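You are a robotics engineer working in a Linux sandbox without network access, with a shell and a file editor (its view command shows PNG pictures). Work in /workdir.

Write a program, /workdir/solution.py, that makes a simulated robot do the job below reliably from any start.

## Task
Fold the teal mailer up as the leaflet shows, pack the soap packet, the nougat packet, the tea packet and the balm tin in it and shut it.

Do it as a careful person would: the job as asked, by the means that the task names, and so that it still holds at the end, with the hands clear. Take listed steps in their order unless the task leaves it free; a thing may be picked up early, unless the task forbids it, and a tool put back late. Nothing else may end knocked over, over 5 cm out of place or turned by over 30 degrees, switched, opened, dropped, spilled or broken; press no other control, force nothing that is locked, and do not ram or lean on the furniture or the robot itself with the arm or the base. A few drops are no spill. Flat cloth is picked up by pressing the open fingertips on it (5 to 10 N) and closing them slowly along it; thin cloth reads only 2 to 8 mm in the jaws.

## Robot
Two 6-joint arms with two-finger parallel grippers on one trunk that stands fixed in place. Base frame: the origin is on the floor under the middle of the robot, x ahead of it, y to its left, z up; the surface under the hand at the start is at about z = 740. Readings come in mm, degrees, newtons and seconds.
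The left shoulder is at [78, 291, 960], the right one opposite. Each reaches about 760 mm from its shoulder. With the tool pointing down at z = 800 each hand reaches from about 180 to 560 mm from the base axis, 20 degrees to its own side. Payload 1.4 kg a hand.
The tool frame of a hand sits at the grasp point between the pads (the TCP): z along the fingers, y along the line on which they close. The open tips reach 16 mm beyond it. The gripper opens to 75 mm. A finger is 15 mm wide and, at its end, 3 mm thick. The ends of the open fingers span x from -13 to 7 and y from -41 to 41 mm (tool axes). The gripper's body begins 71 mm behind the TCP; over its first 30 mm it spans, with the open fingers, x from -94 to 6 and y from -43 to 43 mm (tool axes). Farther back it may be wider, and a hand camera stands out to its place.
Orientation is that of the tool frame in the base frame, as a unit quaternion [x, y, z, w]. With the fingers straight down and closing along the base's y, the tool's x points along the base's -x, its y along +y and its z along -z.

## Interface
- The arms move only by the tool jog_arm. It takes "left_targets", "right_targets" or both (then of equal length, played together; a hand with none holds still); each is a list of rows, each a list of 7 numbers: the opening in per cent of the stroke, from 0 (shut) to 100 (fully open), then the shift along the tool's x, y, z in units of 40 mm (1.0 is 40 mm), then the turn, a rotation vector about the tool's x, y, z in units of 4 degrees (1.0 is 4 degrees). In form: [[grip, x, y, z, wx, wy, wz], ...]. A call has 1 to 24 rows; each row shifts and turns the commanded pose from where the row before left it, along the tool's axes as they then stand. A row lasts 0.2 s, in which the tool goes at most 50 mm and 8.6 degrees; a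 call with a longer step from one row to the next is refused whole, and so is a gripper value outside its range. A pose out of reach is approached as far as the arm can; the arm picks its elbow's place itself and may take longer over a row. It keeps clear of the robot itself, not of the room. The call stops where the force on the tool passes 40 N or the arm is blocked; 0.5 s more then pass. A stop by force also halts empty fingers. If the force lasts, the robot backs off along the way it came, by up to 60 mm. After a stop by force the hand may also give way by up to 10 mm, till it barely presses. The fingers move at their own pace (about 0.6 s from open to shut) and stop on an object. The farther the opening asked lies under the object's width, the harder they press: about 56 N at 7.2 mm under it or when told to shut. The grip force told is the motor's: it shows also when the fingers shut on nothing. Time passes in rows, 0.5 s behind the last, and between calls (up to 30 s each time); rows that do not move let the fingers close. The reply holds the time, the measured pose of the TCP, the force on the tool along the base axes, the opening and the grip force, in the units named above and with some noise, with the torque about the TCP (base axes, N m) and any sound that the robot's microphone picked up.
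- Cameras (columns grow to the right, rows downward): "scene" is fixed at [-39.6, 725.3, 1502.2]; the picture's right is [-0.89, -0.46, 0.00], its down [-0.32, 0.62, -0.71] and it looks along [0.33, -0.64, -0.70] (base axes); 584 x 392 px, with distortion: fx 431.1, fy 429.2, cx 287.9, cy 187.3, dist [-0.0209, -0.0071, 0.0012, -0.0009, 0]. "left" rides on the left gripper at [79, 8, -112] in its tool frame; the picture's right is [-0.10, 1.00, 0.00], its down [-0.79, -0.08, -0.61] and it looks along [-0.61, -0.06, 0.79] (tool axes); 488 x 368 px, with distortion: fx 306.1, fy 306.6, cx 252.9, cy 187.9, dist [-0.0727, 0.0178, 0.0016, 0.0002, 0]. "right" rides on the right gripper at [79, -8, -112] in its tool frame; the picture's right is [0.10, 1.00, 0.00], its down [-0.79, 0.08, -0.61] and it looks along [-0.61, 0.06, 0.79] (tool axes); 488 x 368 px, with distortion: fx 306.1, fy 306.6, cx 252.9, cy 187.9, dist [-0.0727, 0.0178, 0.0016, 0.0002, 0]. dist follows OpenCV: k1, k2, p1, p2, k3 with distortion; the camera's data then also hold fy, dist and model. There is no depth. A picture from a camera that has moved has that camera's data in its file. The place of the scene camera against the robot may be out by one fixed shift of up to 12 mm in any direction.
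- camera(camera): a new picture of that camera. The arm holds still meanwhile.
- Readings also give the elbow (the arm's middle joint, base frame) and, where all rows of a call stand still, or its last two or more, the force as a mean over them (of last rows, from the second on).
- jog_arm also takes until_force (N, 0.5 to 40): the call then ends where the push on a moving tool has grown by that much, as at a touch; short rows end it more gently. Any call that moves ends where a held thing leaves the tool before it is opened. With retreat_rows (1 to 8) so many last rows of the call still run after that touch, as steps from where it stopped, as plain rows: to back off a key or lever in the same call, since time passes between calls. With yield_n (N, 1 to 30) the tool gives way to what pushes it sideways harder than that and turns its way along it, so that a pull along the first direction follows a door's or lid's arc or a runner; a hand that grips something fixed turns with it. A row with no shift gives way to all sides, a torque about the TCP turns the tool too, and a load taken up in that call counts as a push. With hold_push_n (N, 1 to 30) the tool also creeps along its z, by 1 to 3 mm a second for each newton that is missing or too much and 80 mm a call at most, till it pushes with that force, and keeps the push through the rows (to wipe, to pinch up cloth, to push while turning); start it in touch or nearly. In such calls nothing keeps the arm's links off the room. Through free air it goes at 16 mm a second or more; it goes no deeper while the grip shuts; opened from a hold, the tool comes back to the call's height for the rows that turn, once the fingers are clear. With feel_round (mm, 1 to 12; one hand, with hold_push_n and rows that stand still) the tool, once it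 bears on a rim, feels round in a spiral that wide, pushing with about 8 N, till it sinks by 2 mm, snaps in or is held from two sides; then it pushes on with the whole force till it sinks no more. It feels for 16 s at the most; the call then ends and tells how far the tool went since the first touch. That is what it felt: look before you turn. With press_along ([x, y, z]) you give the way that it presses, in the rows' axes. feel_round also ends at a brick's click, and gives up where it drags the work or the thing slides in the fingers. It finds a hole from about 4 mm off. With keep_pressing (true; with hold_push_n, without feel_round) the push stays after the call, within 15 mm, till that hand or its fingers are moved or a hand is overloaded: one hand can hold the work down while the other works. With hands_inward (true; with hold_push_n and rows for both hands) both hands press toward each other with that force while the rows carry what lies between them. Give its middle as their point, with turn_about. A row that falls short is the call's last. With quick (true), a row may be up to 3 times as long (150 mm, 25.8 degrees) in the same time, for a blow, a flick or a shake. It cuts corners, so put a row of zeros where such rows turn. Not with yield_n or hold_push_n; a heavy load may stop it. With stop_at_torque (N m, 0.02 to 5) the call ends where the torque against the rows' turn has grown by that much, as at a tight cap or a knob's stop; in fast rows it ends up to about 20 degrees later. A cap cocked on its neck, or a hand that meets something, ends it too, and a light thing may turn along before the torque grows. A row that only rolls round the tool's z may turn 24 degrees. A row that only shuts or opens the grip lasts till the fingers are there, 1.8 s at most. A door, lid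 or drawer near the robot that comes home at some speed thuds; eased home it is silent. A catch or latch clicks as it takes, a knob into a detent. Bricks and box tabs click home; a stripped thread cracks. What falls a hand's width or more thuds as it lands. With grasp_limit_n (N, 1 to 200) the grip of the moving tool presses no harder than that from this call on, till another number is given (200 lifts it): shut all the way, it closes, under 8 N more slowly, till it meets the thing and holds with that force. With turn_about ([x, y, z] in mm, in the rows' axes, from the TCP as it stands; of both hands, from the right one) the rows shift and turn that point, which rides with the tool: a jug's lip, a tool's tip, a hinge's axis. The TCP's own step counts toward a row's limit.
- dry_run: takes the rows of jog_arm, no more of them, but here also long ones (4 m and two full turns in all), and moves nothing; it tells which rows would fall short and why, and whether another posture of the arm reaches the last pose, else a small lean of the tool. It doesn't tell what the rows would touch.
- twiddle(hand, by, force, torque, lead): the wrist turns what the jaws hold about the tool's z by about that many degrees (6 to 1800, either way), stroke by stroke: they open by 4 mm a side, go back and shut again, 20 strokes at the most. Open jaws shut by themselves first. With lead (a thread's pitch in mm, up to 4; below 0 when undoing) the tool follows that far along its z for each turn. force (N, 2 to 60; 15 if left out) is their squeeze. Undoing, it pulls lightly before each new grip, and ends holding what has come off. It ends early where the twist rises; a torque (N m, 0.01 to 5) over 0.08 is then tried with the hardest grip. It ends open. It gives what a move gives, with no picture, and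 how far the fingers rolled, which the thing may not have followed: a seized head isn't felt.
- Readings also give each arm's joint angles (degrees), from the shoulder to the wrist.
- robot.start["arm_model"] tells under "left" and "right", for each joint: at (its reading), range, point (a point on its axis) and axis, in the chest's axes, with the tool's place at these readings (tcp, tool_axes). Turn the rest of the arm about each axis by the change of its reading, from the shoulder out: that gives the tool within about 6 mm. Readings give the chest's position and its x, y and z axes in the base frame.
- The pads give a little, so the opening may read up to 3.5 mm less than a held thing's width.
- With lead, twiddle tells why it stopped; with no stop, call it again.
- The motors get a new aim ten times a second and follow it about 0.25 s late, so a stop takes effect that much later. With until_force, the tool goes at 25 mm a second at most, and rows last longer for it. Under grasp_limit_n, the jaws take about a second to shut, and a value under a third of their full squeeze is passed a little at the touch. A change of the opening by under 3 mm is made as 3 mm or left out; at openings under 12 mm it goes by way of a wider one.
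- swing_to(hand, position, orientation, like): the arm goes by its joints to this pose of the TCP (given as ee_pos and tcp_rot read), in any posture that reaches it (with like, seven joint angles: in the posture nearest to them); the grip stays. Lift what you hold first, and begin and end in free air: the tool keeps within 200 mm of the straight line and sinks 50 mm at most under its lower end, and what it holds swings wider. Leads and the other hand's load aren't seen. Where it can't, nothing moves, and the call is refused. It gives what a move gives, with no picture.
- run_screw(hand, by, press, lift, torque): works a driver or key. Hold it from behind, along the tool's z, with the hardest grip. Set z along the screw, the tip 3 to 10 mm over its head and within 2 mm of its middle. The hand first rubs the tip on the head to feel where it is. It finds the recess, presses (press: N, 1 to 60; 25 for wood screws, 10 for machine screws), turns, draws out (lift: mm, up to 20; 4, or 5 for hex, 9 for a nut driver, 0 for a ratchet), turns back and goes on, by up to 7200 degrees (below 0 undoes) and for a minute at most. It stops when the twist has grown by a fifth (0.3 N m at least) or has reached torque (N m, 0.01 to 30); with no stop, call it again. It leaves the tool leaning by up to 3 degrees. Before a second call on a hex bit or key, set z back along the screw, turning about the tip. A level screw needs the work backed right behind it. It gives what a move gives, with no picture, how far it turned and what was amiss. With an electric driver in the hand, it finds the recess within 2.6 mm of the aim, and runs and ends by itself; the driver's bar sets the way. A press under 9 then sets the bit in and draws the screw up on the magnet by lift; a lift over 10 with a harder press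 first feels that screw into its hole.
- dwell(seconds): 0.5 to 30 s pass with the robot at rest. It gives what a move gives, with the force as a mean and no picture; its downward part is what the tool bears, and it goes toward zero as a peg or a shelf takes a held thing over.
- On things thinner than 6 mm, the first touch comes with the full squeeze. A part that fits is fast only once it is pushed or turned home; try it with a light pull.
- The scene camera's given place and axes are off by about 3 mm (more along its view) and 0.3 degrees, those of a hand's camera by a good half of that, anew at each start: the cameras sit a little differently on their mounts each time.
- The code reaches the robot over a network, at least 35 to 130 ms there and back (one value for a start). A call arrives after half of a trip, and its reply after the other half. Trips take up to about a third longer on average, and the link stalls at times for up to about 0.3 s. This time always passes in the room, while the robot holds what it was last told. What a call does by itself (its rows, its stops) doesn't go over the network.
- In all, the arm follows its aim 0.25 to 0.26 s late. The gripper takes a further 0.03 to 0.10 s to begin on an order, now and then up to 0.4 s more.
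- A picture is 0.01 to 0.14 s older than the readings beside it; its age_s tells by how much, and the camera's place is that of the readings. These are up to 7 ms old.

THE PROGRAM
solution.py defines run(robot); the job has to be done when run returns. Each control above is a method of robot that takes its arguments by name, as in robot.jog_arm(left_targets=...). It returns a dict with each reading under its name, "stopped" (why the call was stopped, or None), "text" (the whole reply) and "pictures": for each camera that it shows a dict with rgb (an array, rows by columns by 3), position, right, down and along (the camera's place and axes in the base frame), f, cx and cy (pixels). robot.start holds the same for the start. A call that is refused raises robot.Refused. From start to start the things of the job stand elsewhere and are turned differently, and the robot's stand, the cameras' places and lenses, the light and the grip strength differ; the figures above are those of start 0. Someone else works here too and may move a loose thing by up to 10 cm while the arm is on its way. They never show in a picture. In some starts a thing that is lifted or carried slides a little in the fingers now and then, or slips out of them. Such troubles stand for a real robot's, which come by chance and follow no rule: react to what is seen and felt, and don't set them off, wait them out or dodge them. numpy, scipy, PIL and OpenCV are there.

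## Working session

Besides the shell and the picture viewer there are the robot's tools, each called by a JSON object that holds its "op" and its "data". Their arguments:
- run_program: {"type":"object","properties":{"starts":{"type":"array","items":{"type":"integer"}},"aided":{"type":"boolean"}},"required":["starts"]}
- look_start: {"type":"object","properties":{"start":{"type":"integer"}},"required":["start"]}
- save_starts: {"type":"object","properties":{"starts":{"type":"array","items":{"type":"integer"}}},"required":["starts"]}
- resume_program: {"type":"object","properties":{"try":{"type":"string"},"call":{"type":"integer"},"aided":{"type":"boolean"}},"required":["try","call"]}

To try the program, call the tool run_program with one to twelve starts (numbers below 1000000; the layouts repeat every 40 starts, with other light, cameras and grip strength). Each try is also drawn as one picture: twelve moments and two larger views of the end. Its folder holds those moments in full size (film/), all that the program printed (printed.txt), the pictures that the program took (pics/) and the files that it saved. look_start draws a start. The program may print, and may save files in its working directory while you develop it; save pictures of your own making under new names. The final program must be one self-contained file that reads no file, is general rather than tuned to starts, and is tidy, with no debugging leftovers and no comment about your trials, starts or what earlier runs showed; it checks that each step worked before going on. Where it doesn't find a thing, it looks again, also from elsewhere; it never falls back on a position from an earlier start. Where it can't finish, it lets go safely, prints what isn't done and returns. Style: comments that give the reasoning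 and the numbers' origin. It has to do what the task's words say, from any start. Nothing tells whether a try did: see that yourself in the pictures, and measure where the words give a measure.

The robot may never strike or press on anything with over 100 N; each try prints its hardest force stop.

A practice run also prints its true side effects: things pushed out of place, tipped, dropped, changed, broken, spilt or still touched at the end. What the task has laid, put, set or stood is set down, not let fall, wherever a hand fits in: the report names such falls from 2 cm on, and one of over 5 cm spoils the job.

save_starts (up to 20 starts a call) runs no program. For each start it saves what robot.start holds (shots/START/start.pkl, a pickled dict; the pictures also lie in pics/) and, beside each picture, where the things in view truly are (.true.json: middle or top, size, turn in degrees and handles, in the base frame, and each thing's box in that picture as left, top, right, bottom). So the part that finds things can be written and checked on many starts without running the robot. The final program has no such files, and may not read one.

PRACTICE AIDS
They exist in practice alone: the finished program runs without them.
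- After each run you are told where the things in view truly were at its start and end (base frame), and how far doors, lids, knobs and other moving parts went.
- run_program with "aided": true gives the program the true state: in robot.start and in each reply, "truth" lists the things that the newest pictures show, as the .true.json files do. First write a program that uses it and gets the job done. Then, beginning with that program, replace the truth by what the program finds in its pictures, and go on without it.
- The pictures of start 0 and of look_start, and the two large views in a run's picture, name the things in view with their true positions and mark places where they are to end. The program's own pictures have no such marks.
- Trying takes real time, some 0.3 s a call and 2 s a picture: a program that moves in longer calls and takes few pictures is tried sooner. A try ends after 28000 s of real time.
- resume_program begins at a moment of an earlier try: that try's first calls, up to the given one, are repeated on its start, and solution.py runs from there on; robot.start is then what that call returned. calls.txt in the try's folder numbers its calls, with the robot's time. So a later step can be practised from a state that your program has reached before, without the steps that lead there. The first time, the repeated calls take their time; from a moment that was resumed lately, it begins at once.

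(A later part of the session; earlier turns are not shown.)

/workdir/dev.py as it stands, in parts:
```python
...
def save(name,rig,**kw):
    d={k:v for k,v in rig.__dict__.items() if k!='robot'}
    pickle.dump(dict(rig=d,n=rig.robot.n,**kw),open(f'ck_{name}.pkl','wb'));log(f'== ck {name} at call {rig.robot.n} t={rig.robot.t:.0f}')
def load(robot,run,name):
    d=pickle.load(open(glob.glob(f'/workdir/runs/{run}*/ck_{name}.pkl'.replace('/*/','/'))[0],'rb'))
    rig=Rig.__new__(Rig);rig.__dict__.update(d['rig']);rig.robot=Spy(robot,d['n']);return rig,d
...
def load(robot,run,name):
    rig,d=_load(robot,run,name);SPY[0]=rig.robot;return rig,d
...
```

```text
truly, at the end (base frame, mm): teal mailer right wall top middle [445.0, -114.0, 799.0], turned to 93.9 degrees (shut 90.0, open 0.0); teal mailer right outer wall middle [445.0, -117.0, 771.0], turned to 89.5 degrees (shut 90.0, open 0.0); teal mailer right lid wing middle [448.0, -100.0, 778.0], turned to 105.6 degrees (shut 90.0, open 0.0); teal mailer left wall top middle [482.0, 73.0, 800.0], turned to 87.0 degrees (shut 90.0, open 0.0); teal mailer right inner wall middle [446.0, -110.0, 771.0], turned to 85.4 degrees (shut 90.0, open 0.0); teal mailer left lid wing middle [479.0, 61.0, 778.0], turned to 102.1 degrees (shut 90.0, open 0.0); teal mailer left outer wall middle [482.0, 77.0, 771.0], turned to 89.5 degrees (shut 90.0, open 0.0); teal mailer left inner wall middle [481.0, 70.0, 771.0], turned to 92.2 degrees (shut 90.0, open 0.0); teal mailer lid middle [464.0, -20.0, 799.0], turned to 89.4 degrees (shut 90.0, open 0.0); teal mailer tuck flap middle [411.0, -10.0, 773.0], turned to 90.2 degrees (shut 90.0, open 0.0); teal mailer front wall middle [408.0, -9.0, 770.0], turned to 89.1 degrees (shut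 90.0, open 0.0); teal mailer back wall middle [518.0, -31.0, 771.0], turned to 91.3 degrees (shut 90.0, open 0.0)
truly, parts that move: teal mailer left back ear turns from 90 (shut) to 0 (open) degrees: 0 at the start, -1.1 to 161.1 on the way, 89.5 at the end; teal mailer left outer wall turns from 90 (shut) to 0 (open) degrees: -0 at the start, -0.1 to 90.5 on the way, 89.5 at the end; teal mailer left wall top turns from 90 (shut) to 0 (open) degrees: 0 at the start, -0.5 to 98 on the way, 87 at the end; teal mailer left inner wall turns from 90 (shut) to 0 (open) degrees: 0 at the start, -0.9 to 107.6 on the way, 92.2 at the end; teal mailer front wall turns from 90 (shut) to 0 (open) degrees: 0 at the start, 0 to 143.5 on the way, 89.1 at the end; teal mailer left lid wing turns from 90 (shut) to 0 (open) degrees: 0 at the start, -6.3 to 172 on the way, 102.1 at the end; teal mailer left front ear turns from 90 (shut) to 0 (open) degrees: -0 at the start, -20.2 to 172 on the way, 89.5 at the end; teal mailer back wall turns from 90 (shut) to 0 (open) degrees: -0 at the start, -0 to 137.5 on the way, 91.3 at the end
The mailer is folded, packed and shut.

start 263: the program ran to its end; ended at 1819 s after 1063 calls; force stops 0; side effects: none; picture: runs/158_start263/film.png
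truly, at the start (base frame, mm): teal mailer middle [248.0, -98.0, 741.0], turned -71.0 degrees; soap packet middle [331.0, 217.0, 751.0], turned -100.0 degrees; teal mailer inside top [251.0, -97.0, 743.0], turned -71.0 degrees; nougat packet middle [466.0, 280.0, 750.0], turned -132.0 degrees; tea packet middle [291.0, -380.0, 751.0], turned -79.0 degrees; balm tin middle [265.0, -459.0, 751.0], turned 94.0 degrees; teal mailer left back ear middle [288.0, 42.0, 741.0], turned to 0.0 degrees (shut 90.0, open 0.0); teal mailer left outer wall middle [206.0, 22.0, 741.0], turned to -0.0 degrees (shut 90.0, open 0.0); teal mailer left wall top middle [195.0, 53.0, 741.0], turned to 0.0 degrees (shut 90.0, open 0.0); teal mailer left inner wall middle [185.0, 83.0, 741.0], turned to 0.0 degrees (shut 90.0, open 0.0); teal mailer left lid wing middle [373.0, 60.0, 741.0], turned to 0.0 degrees (shut 90.0, open 0.0); teal mailer back wall middle [328.0, -70.0, 741.0], turned to -0.0 degrees (shut 90.0, open 0.0); teal mailer right inner wall middle [310.0, -280.0, 741.0], turned to 0.0 degrees (shut 90.0, open 0.0); teal mailer right wall top middle [300.0, -250.0, 741.0], turned to 0.0 degrees (shut 90.0, open 0.0); teal mailer lid middle [408.0, -43.0, 741.0], turned to -0.0 degrees (shut 90.0, open 0.0); teal mailer right outer wall middle [289.0, -219.0, 741.0], turned to -0.0 degrees (shut 90.0, open 0.0)
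truly, at the end (base frame, mm): teal mailer right wall top middle [450.0, -98.0, 799.0], turned to 94.9 degrees (shut 90.0, open 0.0); teal mailer left wall top middle [466.0, 92.0, 800.0], turned to 87.4 degrees (shut 90.0, open 0.0); teal mailer right outer wall middle [450.0, -101.0, 771.0], turned to 89.6 degrees (shut 90.0, open 0.0); teal mailer right lid wing middle [451.0, -84.0, 778.0], turned to 104.3 degrees (shut 90.0, open 0.0); teal mailer right inner wall middle [451.0, -94.0, 770.0], turned to 85.3 degrees (shut 90.0, open 0.0); teal mailer left lid wing middle [465.0, 79.0, 778.0], turned to 102.3 degrees (shut 90.0, open 0.0); teal mailer left outer wall middle [466.0, 95.0, 771.0], turned to 89.5 degrees (shut 90.0, open 0.0); teal mailer left inner wall middle [466.0, 88.0, 771.0], turned to 91.8 degrees (shut 90.0, open 0.0); teal mailer lid middle [458.0, -3.0, 799.0], turned to 89.7 degrees (shut 90.0, open 0.0); teal mailer tuck flap middle [404.0, 2.0, 772.0], turned to 89.9 degrees (shut 90.0, open 0.0); teal mailer front wall middle [401.0, 2.0, 770.0], turned to 89.1 degrees (shut 90.0, open 0.0); teal mailer back wall middle [514.0, -8.0, 771.0], turned to 91.3 degrees (shut 90.0, open 0.0)
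truly, parts that move: teal mailer left back ear turns from 90 (shut) to 0 (open) degrees: 0 at the start, -1.2 to 163.8 on the way, 89.5 at the end; teal mailer left outer wall turns from 90 (shut) to 0 (open) degrees: -0 at the start, -0 to 90.4 on the way, 89.5 at the end; teal mailer left wall top turns from 90 (shut) to 0 (open) degrees: 0 at the start, 0 to 98.2 on the way, 87.4 at the end; teal mailer left inner wall turns from 90 (shut) to 0 (open) degrees: 0 at the start, 0 to 107 on the way, 91.8 at the end; teal mailer left lid wing turns from 90 (shut) to 0 (open) degrees: 0 at the start, -0.8 to 172 on the way, 102.3 at the end; teal mailer back wall turns from 90 (shut) to 0 (open) degrees: -0 at the start, -0 to 135.8 on the way, 91.3 at the end; teal mailer right inner wall turns from 90 (shut) to 0 (open) degrees: 0 at the start, -0.1 to 111.3 on the way, 85.3 at the end; teal mailer right wall top turns from 90 (shut) to 0 (open) degrees: 0 at the start, -0.1 to 95.6 on the way, 94.9 at the end
The mailer is folded, packed and shut.

start 264: the program ran to its end; ended at 1800 s after 1071 calls; force stops 0; side effects: none; picture: runs/158_start264/film.png
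truly, at the start (base frame, mm): teal mailer middle [394.0, 17.0, 741.0], turned -81.0 degrees; soap packet middle [340.0, 297.0, 751.0], turned -118.0 degrees; teal mailer inside top [398.0, 17.0, 743.0], turned -81.0 degrees; nougat packet middle [495.0, 256.0, 750.0], turned 107.0 degrees; tea packet middle [603.0, -237.0, 751.0], turned -180.0 degrees; balm tin middle [286.0, -328.0, 751.0], turned 32.0 degrees; teal mailer right front ear middle [329.0, -115.0, 741.0], turned to -0.0 degrees (shut 90.0, open 0.0); teal mailer right outer wall middle [414.0, -109.0, 741.0], turned to -0.0 degrees (shut 90.0, open 0.0); teal mailer right wall top middle [419.0, -141.0, 741.0], turned to 0.0 degrees (shut 90.0, open 0.0); teal mailer left front ear middle [292.0, 122.0, 741.0], turned to -0.0 degrees (shut 90.0, open 0.0); teal mailer front wall middle [310.0, 4.0, 741.0], turned to 0.0 degrees (shut 90.0, open 0.0); teal mailer right inner wall middle [424.0, -173.0, 741.0], turned to 0.0 degrees (shut 90.0, open 0.0); teal mailer left wall top middle [369.0, 175.0, 741.0], turned to 0.0 degrees (shut 90.0, open 0.0); teal mailer left outer wall middle [374.0, 143.0, 741.0], turned to -0.0 degrees (shut 90.0, open 0.0); teal mailer left inner wall middle [365.0, 206.0, 741.0], turned to 0.0 degrees (shut 90.0, open 0.0); teal mailer right back ear middle [496.0, -89.0, 741.0], turned to 0.0 degrees (shut 90.0, open 0.0)
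truly, at the end (base frame, mm): teal mailer right wall top middle [443.0, -94.0, 799.0], turned to 93.6 degrees (shut 90.0, open 0.0); teal mailer left wall top middle [451.0, 96.0, 799.0], turned to 91.9 degrees (shut 90.0, open 0.0); teal mailer right lid wing middle [443.0, -80.0, 779.0], turned to 104.8 degrees (shut 90.0, open 0.0); teal mailer right outer wall middle [443.0, -97.0, 771.0], turned to 89.5 degrees (shut 90.0, open 0.0); teal mailer right inner wall middle [444.0, -90.0, 771.0], turned to 85.7 degrees (shut 90.0, open 0.0); teal mailer left lid wing middle [450.0, 84.0, 778.0], turned to 102.2 degrees (shut 90.0, open 0.0); teal mailer left outer wall middle [451.0, 100.0, 771.0], turned to 89.5 degrees (shut 90.0, open 0.0); teal mailer left inner wall middle [451.0, 93.0, 771.0], turned to 87.4 degrees (shut 90.0, open 0.0); teal mailer tuck flap middle [393.0, 3.0, 773.0], turned to 90.6 degrees (shut 90.0, open 0.0); teal mailer front wall middle [390.0, 3.0, 770.0], turned to 89.1 degrees (shut 90.0, open 0.0); teal mailer lid middle [447.0, 1.0, 799.0], turned to 89.0 degrees (shut 90.0, open 0.0); teal mailer back wall middle [503.0, -1.0, 771.0], turned to 91.3 degrees (shut 90.0, open 0.0)
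truly, parts that move: teal mailer right front ear turns from 90 (shut) to 0 (open) degrees: -0 at the start, -11.2 to 133.4 on the way, 89.5 at the end; teal mailer right outer wall turns from 90 (shut) to 0 (open) degrees: -0 at the start, -0.1 to 90.4 on the way, 89.5 at the end; teal mailer right wall top turns from 90 (shut) to 0 (open) degrees: 0 at the start, 0 to 95.1 on the way, 93.6 at the end; teal mailer left front ear turns from 90 (shut) to 0 (open) degrees: -0 at the start, -11.2 to 150.5 on the way, 89.5 at the end; teal mailer front wall turns from 90 (shut) to 0 (open) degrees: 0 at the start, 0 to 140.2 on the way, 89.1 at the end; teal mailer right inner wall turns from 90 (shut) to 0 (open) degrees: 0 at the start, 0 to 106.1 on the way, 85.7 at the end; teal mailer left wall top turns from 90 (shut) to 0 (open) degrees: 0 at the start, 0 to 98.9 on the way, 91.9 at the end; teal mailer left outer wall turns from 90 (shut) to 0 (open) degrees: -0 at the start, -0.1 to 90.4 on the way, 89.5 at the end
The mailer is folded, packed and shut.

start 265: the program ran to its end; ended at 1731 s after 1020 calls; force stops 0; side effects: none; picture: runs/158_start265/film.png
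truly, at the start (base frame, mm): teal mailer middle [437.0, 52.0, 741.0], turned -15.0 degrees; soap packet middle [254.0, 246.0, 751.0], turned -168.0 degrees; teal mailer inside top [438.0, 56.0, 743.0], turned -15.0 degrees; nougat packet middle [321.0, 430.0, 750.0], turned -16.0 degrees; tea packet middle [368.0, -147.0, 751.0], turned -84.0 degrees; balm tin middle [336.0, -445.0, 751.0], turned 170.0 degrees; teal mailer left front ear middle [300.0, 1.0, 741.0], turned to -0.0 degrees (shut 90.0, open 0.0); teal mailer front wall middle [415.0, -30.0, 741.0], turned to 0.0 degrees (shut 90.0, open 0.0); teal mailer left back ear middle [342.0, 164.0, 741.0], turned to 0.0 degrees (shut 90.0, open 0.0); teal mailer left inner wall middle [251.0, 101.0, 741.0], turned to 0.0 degrees (shut 90.0, open 0.0); teal mailer left wall top middle [282.0, 93.0, 741.0], turned to 0.0 degrees (shut 90.0, open 0.0); teal mailer left outer wall middle [313.0, 85.0, 741.0], turned to -0.0 degrees (shut 90.0, open 0.0); teal mailer left lid wing middle [375.0, 245.0, 741.0], turned to 0.0 degrees (shut 90.0, open 0.0); teal mailer right front ear middle [531.0, -59.0, 741.0], turned to -0.0 degrees (shut 90.0, open 0.0); teal mailer back wall middle [458.0, 135.0, 741.0], turned to -0.0 degrees (shut 90.0, open 0.0); teal mailer lid middle [480.0, 216.0, 741.0], turned to -0.0 degrees (shut 90.0, open 0.0)
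truly, at the end (base frame, mm): teal mailer right wall top middle [439.0, -85.0, 799.0], turned to 93.6 degrees (shut 90.0, open 0.0); teal mailer left wall top middle [440.0, 105.0, 800.0], turned to 86.9 degrees (shut 90.0, open 0.0); teal mailer right outer wall middle [439.0, -89.0, 771.0], turned to 89.5 degrees (shut 90.0, open 0.0); teal mailer right lid wing middle [439.0, -73.0, 776.0], turned to 102.1 degrees (shut 90.0, open 0.0); teal mailer right inner wall middle [439.0, -82.0, 771.0], turned to 85.7 degrees (shut 90.0, open 0.0); teal mailer left outer wall middle [440.0, 108.0, 771.0], turned to 89.5 degrees (shut 90.0, open 0.0); teal mailer left lid wing middle [441.0, 92.0, 776.0], turned to 102.2 degrees (shut 90.0, open 0.0); teal mailer left inner wall middle [440.0, 101.0, 771.0], turned to 92.4 degrees (shut 90.0, open 0.0); teal mailer front wall middle [382.0, 10.0, 770.0], turned to 89.3 degrees (shut 90.0, open 0.0); teal mailer lid middle [440.0, 10.0, 797.0], turned to 91.4 degrees (shut 90.0, open 0.0); teal mailer tuck flap middle [386.0, 10.0, 769.0], turned to 88.2 degrees (shut 90.0, open 0.0); teal mailer back wall middle [495.0, 9.0, 771.0], turned to 91.0 degrees (shut 90.0, open 0.0)
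truly, parts that move: teal mailer left front ear turns from 90 (shut) to 0 (open) degrees: -0 at the start, -17.4 to 137.2 on the way, 89.5 at the end; teal mailer front wall turns from 90 (shut) to 0 (open) degrees: 0 at the start, 0 to 142.5 on the way, 89.3 at the end; teal mailer left back ear turns from 90 (shut) to 0 (open) degrees: 0 at the start, -3.5 to 163.3 on the way, 89.5 at the end; teal mailer left inner wall turns from 90 (shut) to 0 (open) degrees: 0 at the start, -0.1 to 110.3 on the way, 92.4 at the end; teal mailer left wall top turns from 90 (shut) to 0 (open) degrees: 0 at the start, -0.5 to 98.3 on the way, 86.9 at the end; teal mailer left outer wall turns from 90 (shut) to 0 (open) degrees: -0 at the start, -0.1 to 90.4 on the way, 89.5 at the end; teal mailer left lid wing turns from 90 (shut) to 0 (open) degrees: 0 at the start, -0.3 to 172 on the way, 102.2 at the end; teal mailer right front ear turns from 90 (shut) to 0 (open) degrees: -0 at the start, -17.4 to 138.5 on the way, 89.5 at the end
The mailer is folded, packed and shut.
```

View /workdir/runs/158_start278/film.png

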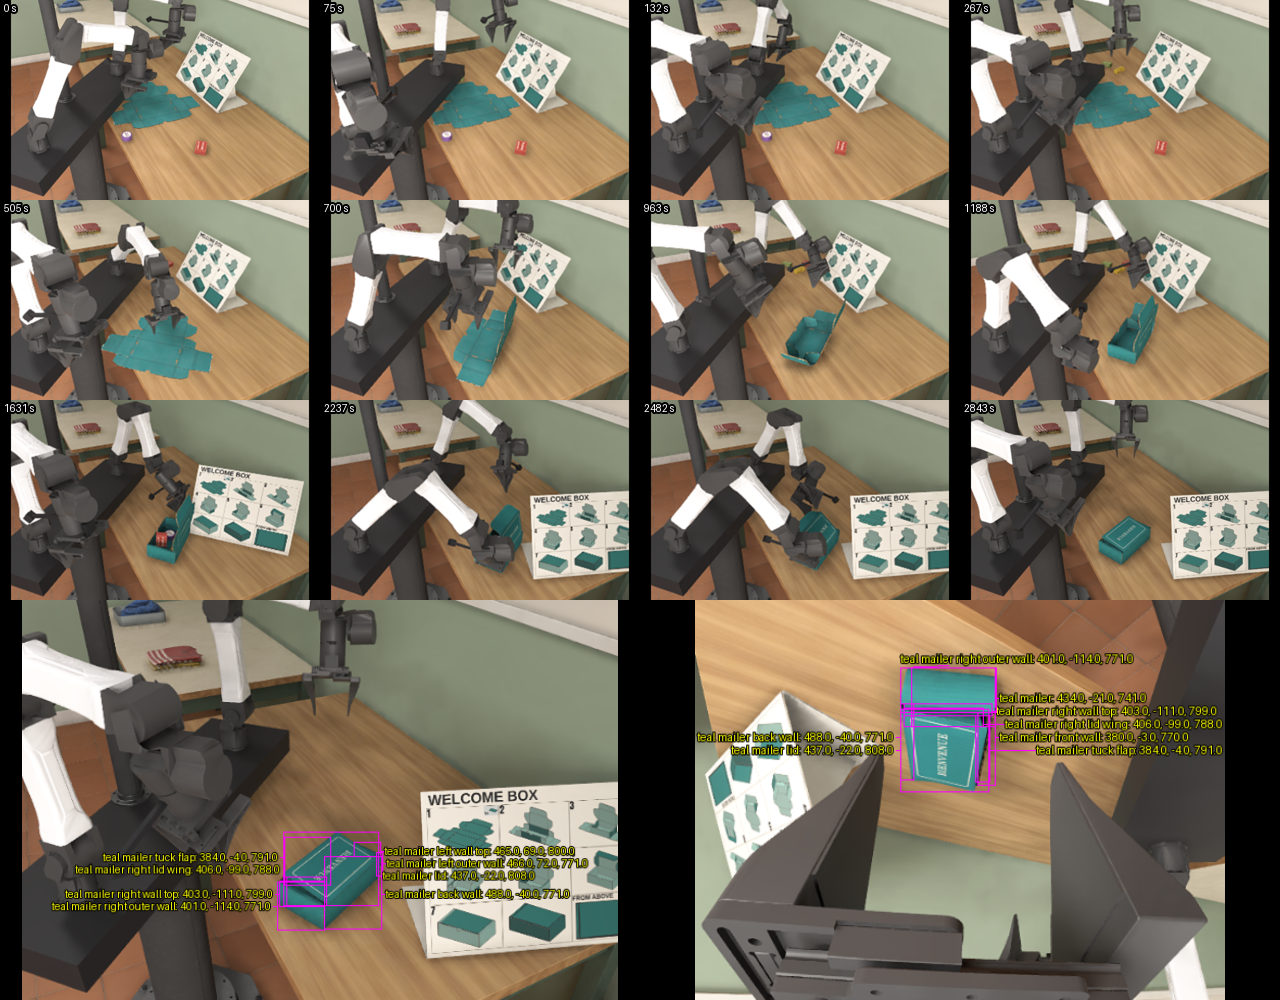

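View /workdir/runs/158_start261/film.png

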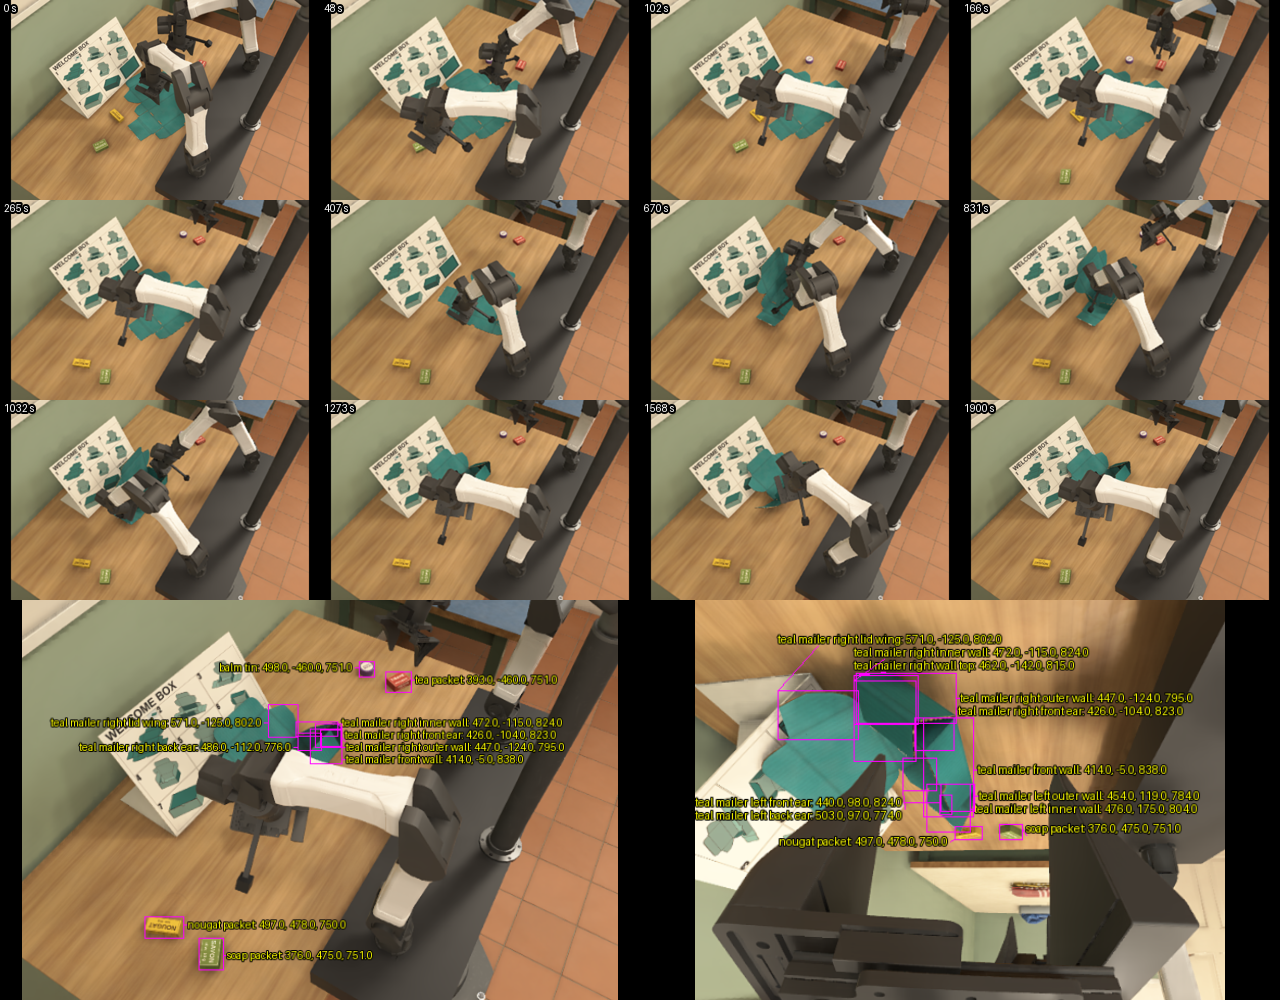

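```bash
cd /workdir && cat src/h_lid.py
```

```text
# ------------------------------------------------------------------ the lid

AJAR = 20.0     # degrees from upright beyond which the lid hangs over the tray


class Closer(Builder):
    """The steps on the lid, once the tray stands."""

    @staticmethod
    def lid_pose(lid, tuck=0.0, panel="tuck"):
        return panel_poses({"back": 89.0, "lid": lid, "tuck": tuck})[panel]

    def take_front(self, hand, goal):
        """Grip the front wall, where neither the packed things nor the lid are in the way,
        draw it upright, and slide the mailer to `goal`."""
        rig, rot = self.rig, hand_down(180, 40, 180)
        self.stand_by(hand, rot, 36)
        grasp = self.own(hand, (42, -58 - 45 * cosd(self.angles["front"]), 39), rot)
        rig.move(hand, shifted(grasp, self.way(hand, (30, 0, 55))), pace=30)
        rig.move(hand, grasp, pace=10)
        rig.grip(hand, 0)
        if not 1 < rig.gap(hand) < 8:
            raise Trouble("the jaws missed the front wall")
        self.box = goal
        grasp = self.own(hand, (42, -57, 40), rot)
        rig.move(hand, grasp, pace=5, spin=2)
        rig.settle(hand, grasp, most=15)
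        self.rests["front"] = RAISED["front"]
        note('dragged', self.tip(hand))

    def hold_front(self, hand):
        """Press the tray down by its front wall, so that work on the lid can't tip it."""
        self.take_front(hand, self.box)
        self.rig.play({hand: [self.rig.aim[hand]] * 4}, pushes={hand: [-force * UP for force in (4, 8, 12)]})
        note('front', self.rig.gap(hand), self.tip(hand))

    def let_go(self, hand):
        """Leave the front wall."""
        rig = self.rig
        rig.play({hand: [rig.aim[hand]] * 2})
        rig.grip(hand, 36)
        rig.move(hand, *(shifted(rig.aim[hand], self.way(hand, by)) for by in ((25, 0, 50), (170, -20, 110))), pace=25)

    def bend(self, hand, panel, point, rot, stages, hold=0.5):
        """Take a flap of the lid by its faces and turn it about its crease through (lid, flap) angles.
        A push would only lean the lid over; a grip that turns puts next to no force on it."""
        rig, back = self.rig, pose((0, 0, -65))

        def place(lid, angle):
            return panel_poses({"back": 89.0, "lid": lid, panel: angle})[panel]

        upright = place(0, 0)
        grasp = inv(upright) @ inv(self.box) @ self.own(hand, apply(upright, (*point, CARD / 2)), rot)
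        first, peak, rest = ([self.box @ place(*key) @ grasp for key in np.linspace(a, b, 12)]
                             for a, b in zip(stages[:1] + stages, stages))
        rig.travel({hand: first[0] @ back}, {hand: 70})
        rig.move(hand, first[0], pace=12)
        rig.grip(hand, 0)
        note('gripped', rig.gap(hand))
        rig.move(hand, *peak, spin=4.5)
        rig.robot.dwell(seconds=hold)
        note('bent', self.tip(hand), apply(inv(self.box) @ peak[-1], (0, 0, TIP)))
        rig.move(hand, *rest)
        rig.grip(hand, 24)
        rig.move(hand, rest[-1] @ back, pace=20)
        note('off')

    def wing(self, hand):
        """Folded nearly flat between the jaws, a wing springs back to just over a right angle."""
        rig, rot = self.rig, hand_down(180, 70, 180)

        def go(keys, pace):
            """Keys are the fingertips' x, and the y of the one before the lid and of the one behind it."""
            rows, gaps = [], []
            for a, b in zip(keys, keys[1:]):
                count = int(np.ceil(np.abs(np.subtract(b, a)).max() / pace))
                for x, near, far in np.linspace(a, b, count + 1)[1:]:
                    rows.append(self.own(hand, (x, (near + far) / 2, 112), rot))
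                    gaps.append(far - near)
            rig.play({hand: rows + rows[-1:] * 2}, {hand: gaps})
            note('   ', np.round(keys[-1]), self.tip(hand), rig.gap(hand))

        self.stand_by(hand, hand_down(180, 48, 180), 70)
        self.bend(hand, hand + " wing", (87.2 + 29, 114.6 + 60), hand_down(180, 48, 180), [(0, 0), (0, 110), (0, 58)])
        rig.move(hand, self.own(hand, (165, 45, 135), hand_down(180, 60, 180)), self.own(hand, (140, 56, 112), rot),
                 pace=25, opening=58)
        go([(140, 27, 85), (76, 27, 85)], 6)
        go([(76, 27, 85), (70, 28, 63), (38, 28, 61)], 5)
        go([(38, 28, 61), (38, 45, 58), (38, 55, 55)], 3)
        rig.robot.dwell(seconds=6)
        note('flat',rig.gap(hand),rig.reading[hand+'_grasp_force'])
        go([(38, 53, 56), (38, 42, 58), (42, 39, 59), (68, 39, 59), (85, 31, 63), (125, 31, 63)], 6)
        rig.move(hand, self.own(hand, (170, 20, 150), hand_down(180, 55, 180)), pace=25)
        note('off')

    def tuck(self, hand):
        """Crease the tuck beforehand; fresh card is so stiff that a push on it would move the lid instead.
        So would a lid that hangs half open after a miss, which is therefore bent back while the tuck is held."""
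        stages = [(0, 12), (-9, 94), (0, 56)]
        if self.angles["lid"] > AJAR:
            # The wrist can't turn the jaws as far as the tuck then points, but they straighten it as they close.
            lid = self.angles["lid"] + 5
            stages = [(lid, 60 - lid), (-9, 94), (18, 54)]
        self.bend(hand, "tuck", (48, 224.3 + 22), hand_down(180, 70, 180), stages, hold=20)

    def astride(self, hand, lid, tuck, gap=None, pitch=None):
        """The pose with one fingertip on the lid and one on the tuck, and the opening for it.
        The farther out the tuck is pushed, the less the lid gives way; but that finger
        has to stay well above the front wall, or it would shove the box away."""
        upper = apply(self.lid_pose(lid, panel="lid"), (-15, 224.3 - 22, -2))
        reach = min(41.0, 109.7 * cosd(lid) - 15)
        span = upper - apply(self.lid_pose(lid, tuck), (-15, 224.3 + reach, -1))
        gap = np.linalg.norm(span) if gap is None else gap
        pitch = np.degrees(np.arctan2(span[2], span[1])) if pitch is None else pitch
        return self.own(hand, upper, rx(pitch) @ hand_down(180, 38, 180), -gap / 2), gap

    def hold_rim(self, hand):
        """Press on a side wall's top from outside, where the lid and its wing can pass the finger."""
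        rig, rot = self.rig, rolled_hand(42)
        self.stand_by(hand, rot, 0)
        for x in (90, 87.5, 85):
            above = self.own(hand, (x, -8, 73), rot)
            rig.move(hand, self.own(hand, (115, -10, 95), rot), above, pace=25)
            rig.settle(hand, above, most=8)
            spot = shifted(rig.aim[hand], UP * -10)
            # A light press first tells whether the fingertip has caught the strip, which is only 7 mm wide.
            self.press(hand, spot, 10)
            note('rim0', self.tip(hand), rig.force(hand))
            if self.tip(hand)[2] > 47:
                rig.play({hand: [spot] * 5}, pushes={hand: [-force * UP for force in (15, 20, 24, 28)]})
                note('rim', self.tip(hand), rig.force(hand))
                if self.tip(hand)[2] > 35:
                    return
            rig.aim[hand] = rig.where(hand)
            self.rise(hand, 85 - self.tip(hand)[2])
        raise Trouble("the finger won't stay on the side wall")

    def shut(self, hand):
        """Push the lid half way down from behind, and squeeze the tuck beyond a right angle so that its edge
        passes inside the front wall. From 78 degrees on that wall guides it, and one finger does the rest."""
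        rig = self.rig
        self.hold_rim(other(hand))
        if self.angles["lid"] > AJAR:
            self.tuck(hand)

        def go(*keys):
            rig.track(hand, [self.astride(hand, *key) for key in keys])

        behind = shifted(self.astride(hand, 0, 0, 0, 15)[0], self.way(hand, (0, 28, 0)))
        self.stand_by(hand, rx(15) @ hand_down(180, 38, 180), 0)
        rig.move(hand, *(shifted(behind, self.way(hand, by)) for by in ((150, -30, 0), (120, 0, 0))), behind, pace=25)
        go((0, 0, 0, 15), (15, 0, 0, 10), (30, 0, 0, 0), (40, 0, 0, -10), (48, 0, 0, -10),
           (48, 60), (48, 72), (48, 84), (48, 95), (49, 106), (51, 117), (56, 118), (62, 118), (68, 116), (73, 112),
           (78, 106))
        note('in', self.tip(hand), rig.gap(hand))
        self.lift_off(other(hand))
        rows = [self.astride(hand, lid, 0, 45, 6)[0] for lid in np.r_[78:92:2, 91, 91]]
        rig.play({hand: rows}, {hand: 45}, {hand: [(*self.way(hand, (0, -1, -force)), 22 * rig.arms[hand].side)
                                                   for force in (3, 4, 5, 6, 8, 10)]})
        note('pressed', rig.force(hand), self.tip(hand, 22 * rig.arms[hand].side))
        self.rise(hand, 105)        # clear of the lid even if it springs up again
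        self.angles["lid"] = 89.0
        note('done')

    def press_home(self, hand):
        """The tuck rubs on the front wall, so the last millimetres take a firm push close behind it.
        Gives the height that the fingertip reads while it bears on the lid."""
        rot, force = hand_down(180, 15, 180), 24
        self.stow(other(hand))
        self.rig.travel({hand: self.own(hand, (0, -38, 125), rot)}, {hand: 0})
        self.press(hand, self.own(hand, (0, -38, 62), rot), force)
        height = self.tip(hand)[2]
        note('home', self.tip(hand), self.rig.force(hand), round(height, 1))
        self.rise(hand, 105)
        note('off')
        return height
```

```bash
cd /workdir && cat src/g_walls.py
```

```text
# ----------------------------------------------------------------- the tray

BESIDE_LID = (115, 45, 232), hand_down(180, 35, 180)    # above the corner of the standing lid
# The measured angles to which the long walls spring back after being drawn upright, and after
# a push on an ear. The card keeps to them within 1.5 degrees, which is finer than a picture tells.
RAISED, LEANING = {"front": 83.0, "back": 81.0}, {"front": 76.0, "back": 72.0}


def rolled_hand(roll, pitch=0.0, toward=180.0):
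    """Jaws along the box's x and the gripper's back to the lid; the fingertips are pitched toward
    the lid, which keeps the body off it, and then swung by `roll` toward the middle of the box."""
    return rz(toward - 180) @ ry(roll) @ hand_down(90, pitch, 90)


class Builder(Folder):
    """The steps done with the front wall toward the robot. Each hand works on its own side;
    figures are given for the right one and mirrored for the left."""

    def take_lid(self, hand):
        """Grip the standing lid by its top and draw it upright, wherever it leaned before."""
        rig, rot = self.rig, hand_down(180, 45, 180)
        grasp = self.own(hand, apply(panel_poses(self.angles)["lid"], (35, 216, 0)), rot)
        rig.travel({hand: self.own(hand, *BESIDE_LID)}, {hand: STROKE})
        rig.move(hand, grasp @ pose((0, 0, -60)), grasp, pace=15)
        rig.grip(hand, 0)
        note('gripped', rig.gap(hand))
        if rig.gap(hand) < 1:
            raise Trouble("the jaws missed the lid")
        rig.move(hand, self.own(hand, (35, 58, 160), rot), pace=12)
        self.rests["back"] = RAISED["back"]
        note('upright')

    def leave_lid(self, hand):
        """Open and back away along the fingers, as the lid springs back."""
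        rig = self.rig
        rig.grip(hand, STROKE)
        rig.move(hand, rig.aim[hand] @ pose((0, 0, -60)), self.own(hand, *BESIDE_LID), pace=20)
        note('put')

    def carry(self, hand, goal, lift=35.0):
        """Lift the blank by its standing lid and set it down at `goal`."""
        rig, start = self.rig, self.box
        self.take_lid(hand)
        grasp = inv(start) @ rig.aim[hand]
        # It is turned before it goes forward, so that its side wall swings clear of the leaflet.
        way = [pose(blend(start, goal, moved)[:3, 3] + UP * lift, blend(start, goal, turned)[:3, :3]) @ grasp
               for moved, turned in ((0, 0), (0, 0.33), (0.35, 0.67), (1, 1))]
        rig.move(hand, *way, pace=12, spin=4)
        rig.settle(hand, way[-1])
        self.box = goal
        note('carried')
        rig.move(hand, shifted(rig.aim[hand], UP * -lift), pace=8)
        self.leave_lid(hand)

    def stand_by(self, hand, rot, opening):
        """Turn the hand where it can't touch the standing lid."""
        self.rig.travel({hand: self.own(hand, (200, -70, 150), rot)}, {hand: opening})

    def pin(self, hand, point=(0, 1), gap=44.0, pitch=42.0, tilt=0.0, heading=178.0):
        """Press the floor down from the side. Two spread fingertips also keep it from turning."""
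        rot, (x, y) = rx(tilt) @ hand_down(heading, pitch, heading), point
        self.stand_by(hand, rot, gap)
        self.rig.move(hand, self.own(hand, (x + 60, -12, 100), rot), self.own(hand, (x + 10, y / 2, 50), rot))
        self.press(hand, self.own(hand, (x, y, CARD + 5), rot), 28)
        note('pin', self.tip(hand), self.rig.force(hand))

    def pin_upright(self, hand):
        """Press the floor down from above, clear of a raised side wall."""
        rot = rolled_hand(10, 30)
        self.stand_by(hand, rot, 0)
        self.rig.move(hand, self.own(hand, (10, -30, 125), rot), self.own(hand, (10, -5, 45), rot))
        self.press(hand, self.own(hand, (10, 0, CARD + 4), rot), 18)
        note('pin', self.tip(hand), self.rig.force(hand))

    def unpin(self, hand):
        """Come out of the tray from a pin, over the side wall."""
        rig = self.rig
        rig.play({hand: [rig.aim[hand]] * 2})
        legs = (10, -5, 50), (40, -15, 95), (170, -50, 120)
        rig.move(hand, *(shifted(rig.aim[hand], self.way(hand, by)) for by in legs), pace=30)

    def front_wall(self, hand, bend=140.0):
        """Get a fingertip under the prised front wall, beside its thumb notch, and bend it far over."""
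        rig, x, gap = self.rig, 18, 30
        front = Crease(x, -56.4, 90, 58.2)

        def mark(point, lean):
            return self.own(hand, point, rx(lean) @ hand_down(180, 42, 180), gap / 2)

        scoop = [mark((x, -126, 50), 30), mark((x, -124, 18), 33), mark((x, -122, 10), 35), mark((x, -103, 10), 35)]
        sweep = [(mark(front.arc(47, a), 40), self.way(hand, front.normal(a))) for a in np.linspace(24, bend, 15)]
        self.pin(other(hand), (22, 20), 0, 47, 10, 180)
        rig.travel({hand: scoop[0]}, {hand: gap})
        rig.move(hand, scoop[1], pace=20)
        rig.move(hand, *scoop[2:], pace=5)
        note('under', self.tip(hand, -rig.arms[hand].side * gap / 2))
        push, _ = rig.drive(hand, sweep, 1.5, 10, -rig.arms[hand].side * gap / 2)
        note("held")
        rig.robot.dwell(seconds=8)
        rig.back_off(hand, [p for p, _ in sweep[-3:-9:-2]] + [mark((x + 20, -95, 90), 30)], push)
        self.unpin(other(hand))
        note('off')

    def ear(self, hand, end, bend=140.0):
        """Swing the ear of the back (end = 1) or front wall (-1) into the box, and tell whether it went.
        It is pushed low at first, or its wall would lean in and the ear would jam on the card below."""
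        rig = self.rig

        def mark(radius, angle, behind):
            x = radius * cosd(angle) + behind * sind(angle)
            y = behind * cosd(angle) - radius * sind(angle)
            toward = np.interp(angle, (0, 90, 140), (154, 152, 142) if end > 0 else (160, 155, 155))
            return self.own(hand, (95 + x, end * (57 + y), np.interp(angle, (30, 100), (20, 32))),
                            rolled_hand(52, 0, toward))

        start = [mark(75, 0, 28 if end > 0 else 45), mark(39, 0, 33 if end > 0 else 30)]
        sweep = [(mark(39, a, np.interp(a, (100, 140), (9, 5))), self.way(hand, (-sind(a), -end * cosd(a), 0)))
                 for a in np.linspace(0, bend, 11)]
        rig.travel({hand: shifted(start[0], UP * 50)}, {hand: 0})
        rig.move(hand, *start, pace=20)
        push, share = rig.drive(hand, sweep, 0.5, 5)
        note("held", round(share, 2))
        rig.robot.dwell(seconds=4)
        back = [sweep[max(round(share * len(sweep)) - i, 0)][0] for i in (3, 5)]
        rig.back_off(hand, back + [shifted(back[-1], self.way(hand, (60, 0, 50)))], push)
        wall = "back" if end > 0 else "front"
        self.rests[wall] = LEANING[wall]
        note('off')
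        return share > 0.8

    def prise_side(self, hand):
        side = 1 if hand == RIGHT else -1
        return self.prise(hand, [Crease(163 * side, 3, 90 + 90 * side, 54)], (25, 18, 32))

    def square(self, hand):
        """Lay the fingers' slanted backs on the tops of two ears and draw them together. That holds the mailer
        down, and the long walls at 82 to 91 degrees: at less an ear is in the way of a side wall's top, at more
        a wall's corner. The fingers stick where they land, so they close by as much as the walls' tops lean out."""
        rig, rot = self.rig, rx(-0.5) @ hand_down(3, 41, 183)
        front, back = (58 * cosd(self.rests[wall]) for wall in ("front", "back"))
        # The more the walls lean, the farther to the front the hand stays, as the lid could topple the back wall.
        gap, shut, middle = 74, 76 - front - back, (back - front) / 2 - (back + front) / 6
        self.stand_by(hand, rot, gap)
        rig.move(hand, self.own(hand, (80, -5, 125), rot))
        y = middle
        for _ in range(3):
            self.press(hand, self.own(hand, (80, y, 64), rot), 20)
            note('rails', self.tip(hand))
            # The soft arm may skid sideways as it bears down, and the two walls sway along.
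            skid = self.tip(hand)[1] - middle
            if abs(skid) < 5:
                break
            self.rise(hand, 15)
            y -= 0.7 * skid
        else:
            raise Trouble("the fingers won't stay on the ears")
        rows = [self.own(hand, p, rot) for p in np.linspace((80, y, 64), (80, y - middle - 3.5, 58), 8)]
        rig.play({hand: rows}, {hand: np.linspace(gap, shut, 8)}, {hand: [-22 * UP]})
        note('square', self.tip(hand))
        rig.play({hand: rows[-1:] * 2}, {hand: shut + 3.3}, {hand: [-22 * UP]})
        note('eased', self.tip(hand))
        self.rests.update(RAISED)

    def free_outer(self, hand):
        """Bend both ears far in: once the long walls stand, ears that gape hold the outer wall down."""
        rig, rot = self.rig, hand_down(178, 36, 178)
        self.stand_by(hand, rot, 62)
        rig.move(hand, self.own(hand, (150, 0, 115), rot), self.own(hand, (148, 0, 46), rot), pace=20)
        rig.move(hand, self.own(hand, (126, 0, 41), rot), pace=6)
        rig.play({hand: [rig.aim[hand]] * 3}, {hand: [52, 43, 34]})
        inside = self.own(hand, (48, 0, 33), rot)
        rig.move(hand, self.own(hand, (105, 0, 36), rot), inside, pace=6)
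        rig.settle(hand, inside, most=10)
        note('ears in', self.tip(hand))
        rig.play({hand: [rig.aim[hand]] * 16}, {hand: [42, 50, 58, 66]})
        note('spread', self.tip(hand))
        rig.move(hand, self.own(hand, (55, 0, 80), rot), self.own(hand, (100, -20, 140), rot), pace=10)
        note('off')

    def side_pose(self, hand, x, z, gap, roll):
        """The hand astride a side wall, with its outer fingertip at x, z."""
        return self.own(hand, (x, -10, z), rolled_hand(roll, 32), -gap / 2)

    def side_path(self, hand, keys, pace):
        """Go through side poses, each given as x, z, opening and roll."""
        keys = np.array(keys, float)
        rows = [keys[0]]
        for a, b in zip(keys, keys[1:]):
            count = int(np.ceil(np.abs(b - a).max() / pace))
            rows += [a + (b - a) * (i + 1) / count for i in range(count)]
        self.rig.play({hand: [self.side_pose(hand, *row) for row in rows]}, {hand: [row[2] for row in rows]})
        note('   ', keys[-1], self.tip(hand, self.rig.arms[hand].side * self.rig.gap(hand) / 2).round(), self.rig.gap(hand))

    def outer_wall(self, hand):
        """Get under the prised inner wall, and stand the outer wall up by it. The steeper the inner wall
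        is, and the more often it has slipped off the finger, the farther in that has to go."""
        radius = 104 - min(0.6 * max(self.angles[hand + " inner"] - 20, 0) + 5 * self.misses, 18)
        self.rig.travel({hand: self.side_pose(hand, 236, 60, 0, 54)}, {hand: 0})
        self.side_path(hand, [(236, 60, 0, 54), (234, 14, 0, 54)], 15)
        self.side_path(hand, [(234, 14, 0, 54), (230, 5, 0, 54), (102 + radius, 5, 0, 54)], 5)
        # Along this arc the flap doesn't slide on the finger, and the lowest crease has the most leverage.
        arc = [(101 + radius * cosd(a), radius * sind(a), 0, 54) for a in np.linspace(3, 100, 10)]
        self.side_path(hand, arc, 8)
        self.side_path(hand, arc[:-5:-1] + [(190, 70, 0, 54)], 15)

    def crease_top(self, hand, outer=33.0, short=3.0):
        """The wall's top is a strip 7 mm wide between two creases, and a push would bend only the prised
        one. So the jaws clamp that one flat and turn about the other."""
        rig = self.rig
        axis = np.array([98.3 + 58 * cosd(outer), -10, CARD / 2 + 58 * sind(outer)])

        def mark(angle):
            return self.own(hand, axis + short * ry(-outer - angle)[:, 0], rolled_hand(90 - outer - angle, 32))

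        def turns(*angles):
            """Jaws that have caught both creases raise the whole wall, which drags the tips off the axis."""
            rig.move(hand, *(shifted(mark(a), lead) for a in np.linspace(*angles, 6)[1:]), spin=5)
            off = np.linalg.norm(apply(rig.where(hand), (0, 0, TIP)) - apply(mark(angles[1]), (0, 0, TIP)))
            note('  off axis', round(off))
            return off < 22     # a crease that gives ends within 10 mm, one that doesn't at 30 to 40

        start = shifted(mark(18), self.way(hand, 70 * ry(-outer - 15)[:, 0]))
        rig.travel({hand: start}, {hand: 68})
        rig.play({hand: rig.steps(start, [mark(18)], 12)}, {hand: [68, 68, 68, 62, 56, 50]})
        for _ in range(2):
            rig.settle(hand, mark(18), most=10)
            lead = rig.aim[hand][:3, 3] - mark(18)[:3, 3]
            rig.play({hand: [rig.aim[hand]] * 7}, {hand: 0}, grasp_limit_n=30)
            note('clamped', rig.gap(hand), self.tip(hand))
            if rig.gap(hand) < CARD / 2:
                raise Trouble("the jaws missed a side wall")
            if all(turns(a, a + 20) for a in (17, 37, 57, 77)):
                break
            rig.move(hand, shifted(mark(18), lead), spin=5)
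            short += 4
            rig.play({hand: [rig.aim[hand]] * 4 + [mark(18)] * 3}, {hand: 30})
        else:
            raise Trouble("a side wall's top won't bend")
        rig.robot.dwell(seconds=25)
        note('turned', rig.gap(hand), self.tip(hand))
        rig.move(hand, *(mark(a) for a in np.linspace(97, 58, 8)))
        rig.grip(hand, 30, grasp_limit_n=200)
        rig.move(hand, shifted(mark(64), self.way(hand, 70 * ry(-outer - 64)[:, 0])), pace=20)
        note('off')

    def inner_wall(self, hand):
        """Roll the inner wall over the ears and pinch it against the outer wall."""
        rig = self.rig
        rig.travel({hand: self.side_pose(hand, 215, 95, 36, 40)}, {hand: 36})
        self.side_path(hand, [(215, 95, 36, 40), (200, 36, 36, 54), (175, 33, 36, 54)], 15)
        # The upper finger pushes, on a path that would slide it toward the wall's free edge:
        # its friction then straightens the inner crease and leaves the bend to the other.
        keys = [(156, 39, 36, 54), (134, 48, 36, 52), (115, 52, 36, 45), (102, 54, 36, 30), (102, 49, 36, 15),
                (102, 40, 33, 5), (101, 28, 29, 0), (101, 17, 27, 0)]
        rig.track(hand, [(self.side_pose(hand, *key), key[2]) for key in keys])
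        note('down', self.tip(hand, rig.arms[hand].side * rig.gap(hand) / 2))
        # The tabs jam on the floor unless the inner finger lifts them, which a small roll does.
        for roll in (0, 4, 8):
            rig.play({hand: [self.side_pose(hand, 100, 16, 10, roll)] * (3 if roll else 6)}, {hand: 0})
            note('pinched', roll, rig.gap(hand), self.tip(hand))
            if rig.gap(hand) < 12.5:    # both walls with an ear between them are 10 mm thick
                break

    def pinch_lightly(self, hand, squeeze):
        """Take the folded wall half way up, so lightly that the pads can slide on it."""
        rig = self.rig
        self.side_path(hand, [(101.5, 16, 13, 0), (101.5, 30, 13, 0)], 5)
        rig.play({hand: [self.side_pose(hand, 100, 30, 10, -1)] * 4}, {hand: 0})
        note('again', rig.gap(hand))
        rig.play({hand: [rig.aim[hand]] * 3}, grasp_limit_n=squeeze)

    def draw_tabs(self, hand, squeeze):
        """Sliding that pinch down the wall draws the tabs into their slots."""
        rig = self.rig
        rows = [self.side_pose(hand, 100, z, 10, roll) for z, roll in zip(np.linspace(29, 11, 12), (0, -2, -2, 0) * 3)]
        rig.play({hand: rows}, pushes={hand: [-squeeze * share * UP for share in (0.5, 1, 1.5)]})
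        note('slid', self.tip(hand), rig.gap(hand))
        rig.play({hand: [self.side_pose(hand, 100, 14, 10, 0)] * 2}, grasp_limit_n=200)

    def leave_wall(self, hand):
        """Open slowly, so that a wall that isn't locked doesn't snap back, and go up."""
        self.rig.play({hand: [self.rig.aim[hand]] * 4}, {hand: [13, 16, 22, 30]})
        self.rise(hand, 60)
        note('off')

    def seat(self, hand):
        """Press a side wall's top with the fingers' backs: its tabs click home, and the box is held."""
        rig, rot = self.rig, hand_down(3, 41, 183)
        self.stand_by(hand, rot, 45)
        rig.move(hand, self.own(hand, (130, 0, 90), rot), self.own(hand, (75, 0, 85), rot), pace=20)
        self.press(hand, self.own(hand, (75, 0, 66), rot), 16)
        note('seat', self.tip(hand))

    def lift_off(self, hand):
        """Drop the push, rise above the walls and go to the hand's own side."""
        rig = self.rig
        rot, (x, y, _) = self.box[:3, :3].T @ rig.aim[hand][:3, :3], apply(inv(self.box) @ rig.aim[hand], (0, 0, TIP))
        rig.play({hand: [rig.aim[hand]] * 2})
        rig.move(hand, self.at((x, y - 10, 125), rot), self.at((-200 * rig.arms[hand].side, -70, 150), rot), pace=30)
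```

```bash
cd /workdir && cat > seq.py <<'E'
import glob,json,sys,numpy as np
from PIL import Image,ImageDraw
run,cam,a,b,cols,w=sys.argv[1],sys.argv[2],int(sys.argv[3]),int(sys.argv[4]),int(sys.argv[5]),int(sys.argv[6])
n=lambda f:int(f.split('/')[-1].split('_')[0])
fs=[f for f in sorted(glob.glob(f'runs/{run}/pics/*_{cam}.png'),key=n) if a<=n(f)<=b]
h=w*368//488
M=Image.new('RGB',(cols*w,h*((len(fs)+cols-1)//cols)))
for i,f in enumerate(fs):
    im=Image.open(f).convert('RGB').resize((w,h));d=json.load(open(f[:-3]+'json'))
    ImageDraw.Draw(im).text((3,h-12),f"{n(f)} {[round(x) for x in d['position']]}",fill='yellow');M.paste(im,(i%cols*w,i//cols*h))
M.save(sys.argv[7]);print(len(fs))
E
python seq.py 158_start278 left 700 1500 8 230 v/a.png; python seq.py 158_start261 left 430 1000 6 280 v/b.png; ls runs/158_start261/pics | grep left.png | sort -n | tr '\n' ' '
```

```text
58
49
000_left.png 005_left.png 009_left.png 013_left.png 016_left.png 020_left.png 023_left.png 052_left.png 058_left.png 064_left.png 070_left.png 093_left.png 097_left.png 117_left.png 174_left.png 179_left.png 197_left.png 202_left.png 216_left.png 230_left.png 244_left.png 249_left.png 256_left.png 259_left.png 262_left.png 266_left.png 269_left.png 272_left.png 307_left.png 313_left.png 329_left.png 334_left.png 346_left.png 351_left.png 376_left.png 381_left.png 398_left.png 403_left.png 416_left.png 421_left.png 432_left.png 437_left.png 474_left.png 479_left.png 525_left.png 530_left.png 575_left.png 580_left.png 599_left.png 604_left.png 623_left.png 628_left.png 713_left.png 718_left.png 729_left.png 734_left.png 746_left.png 751_left.png 762_left.png 767_left.png 778_left.png 783_left.png 795_left.png 800_left.png 809_left.png 814_left.png 825_left.png 830_left.png 842_left.png 847_left.png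 858_left.png 863_left.png 874_left.png 879_left.png 891_left.png 896_left.png 905_left.png 910_left.png 921_left.png 926_left.png 937_left.png 942_left.png 954_left.png 959_left.png 970_left.png 975_left.png 986_left.png 991_left.png 1000_left.png 1006_left.png 1015_left.png 1020_left.png 1031_left.png 1036_left.png 1047_left.png 1052_left.png 1063_left.png 1069_left.png 1080_left.png 1085_left.png 1096_left.png 1101_left.png 1110_left.png 1115_left.png 1126_left.png 1131_left.png 1143_left.png 1148_left.png 1159_left.png 1164_left.png 1175_left.png 1180_left.png 1191_left.png 1196_left.png 1206_left.png 1211_left.png 1222_left.png 1227_left.png 1238_left.png 1243_left.png 1254_left.png 1259_left.png 1270_left.png 1276_left.png 1287_left.png 1292_left.png 1301_left.png 1306_left.png 1317_left.png 1322_left.png 1333_left.png 1338_left.png 1350_left.png 1355_left.png 1366_left.png 1371_left.png 1382_left.png 1387_left.png 1396_left.png 1401_left.png 
```

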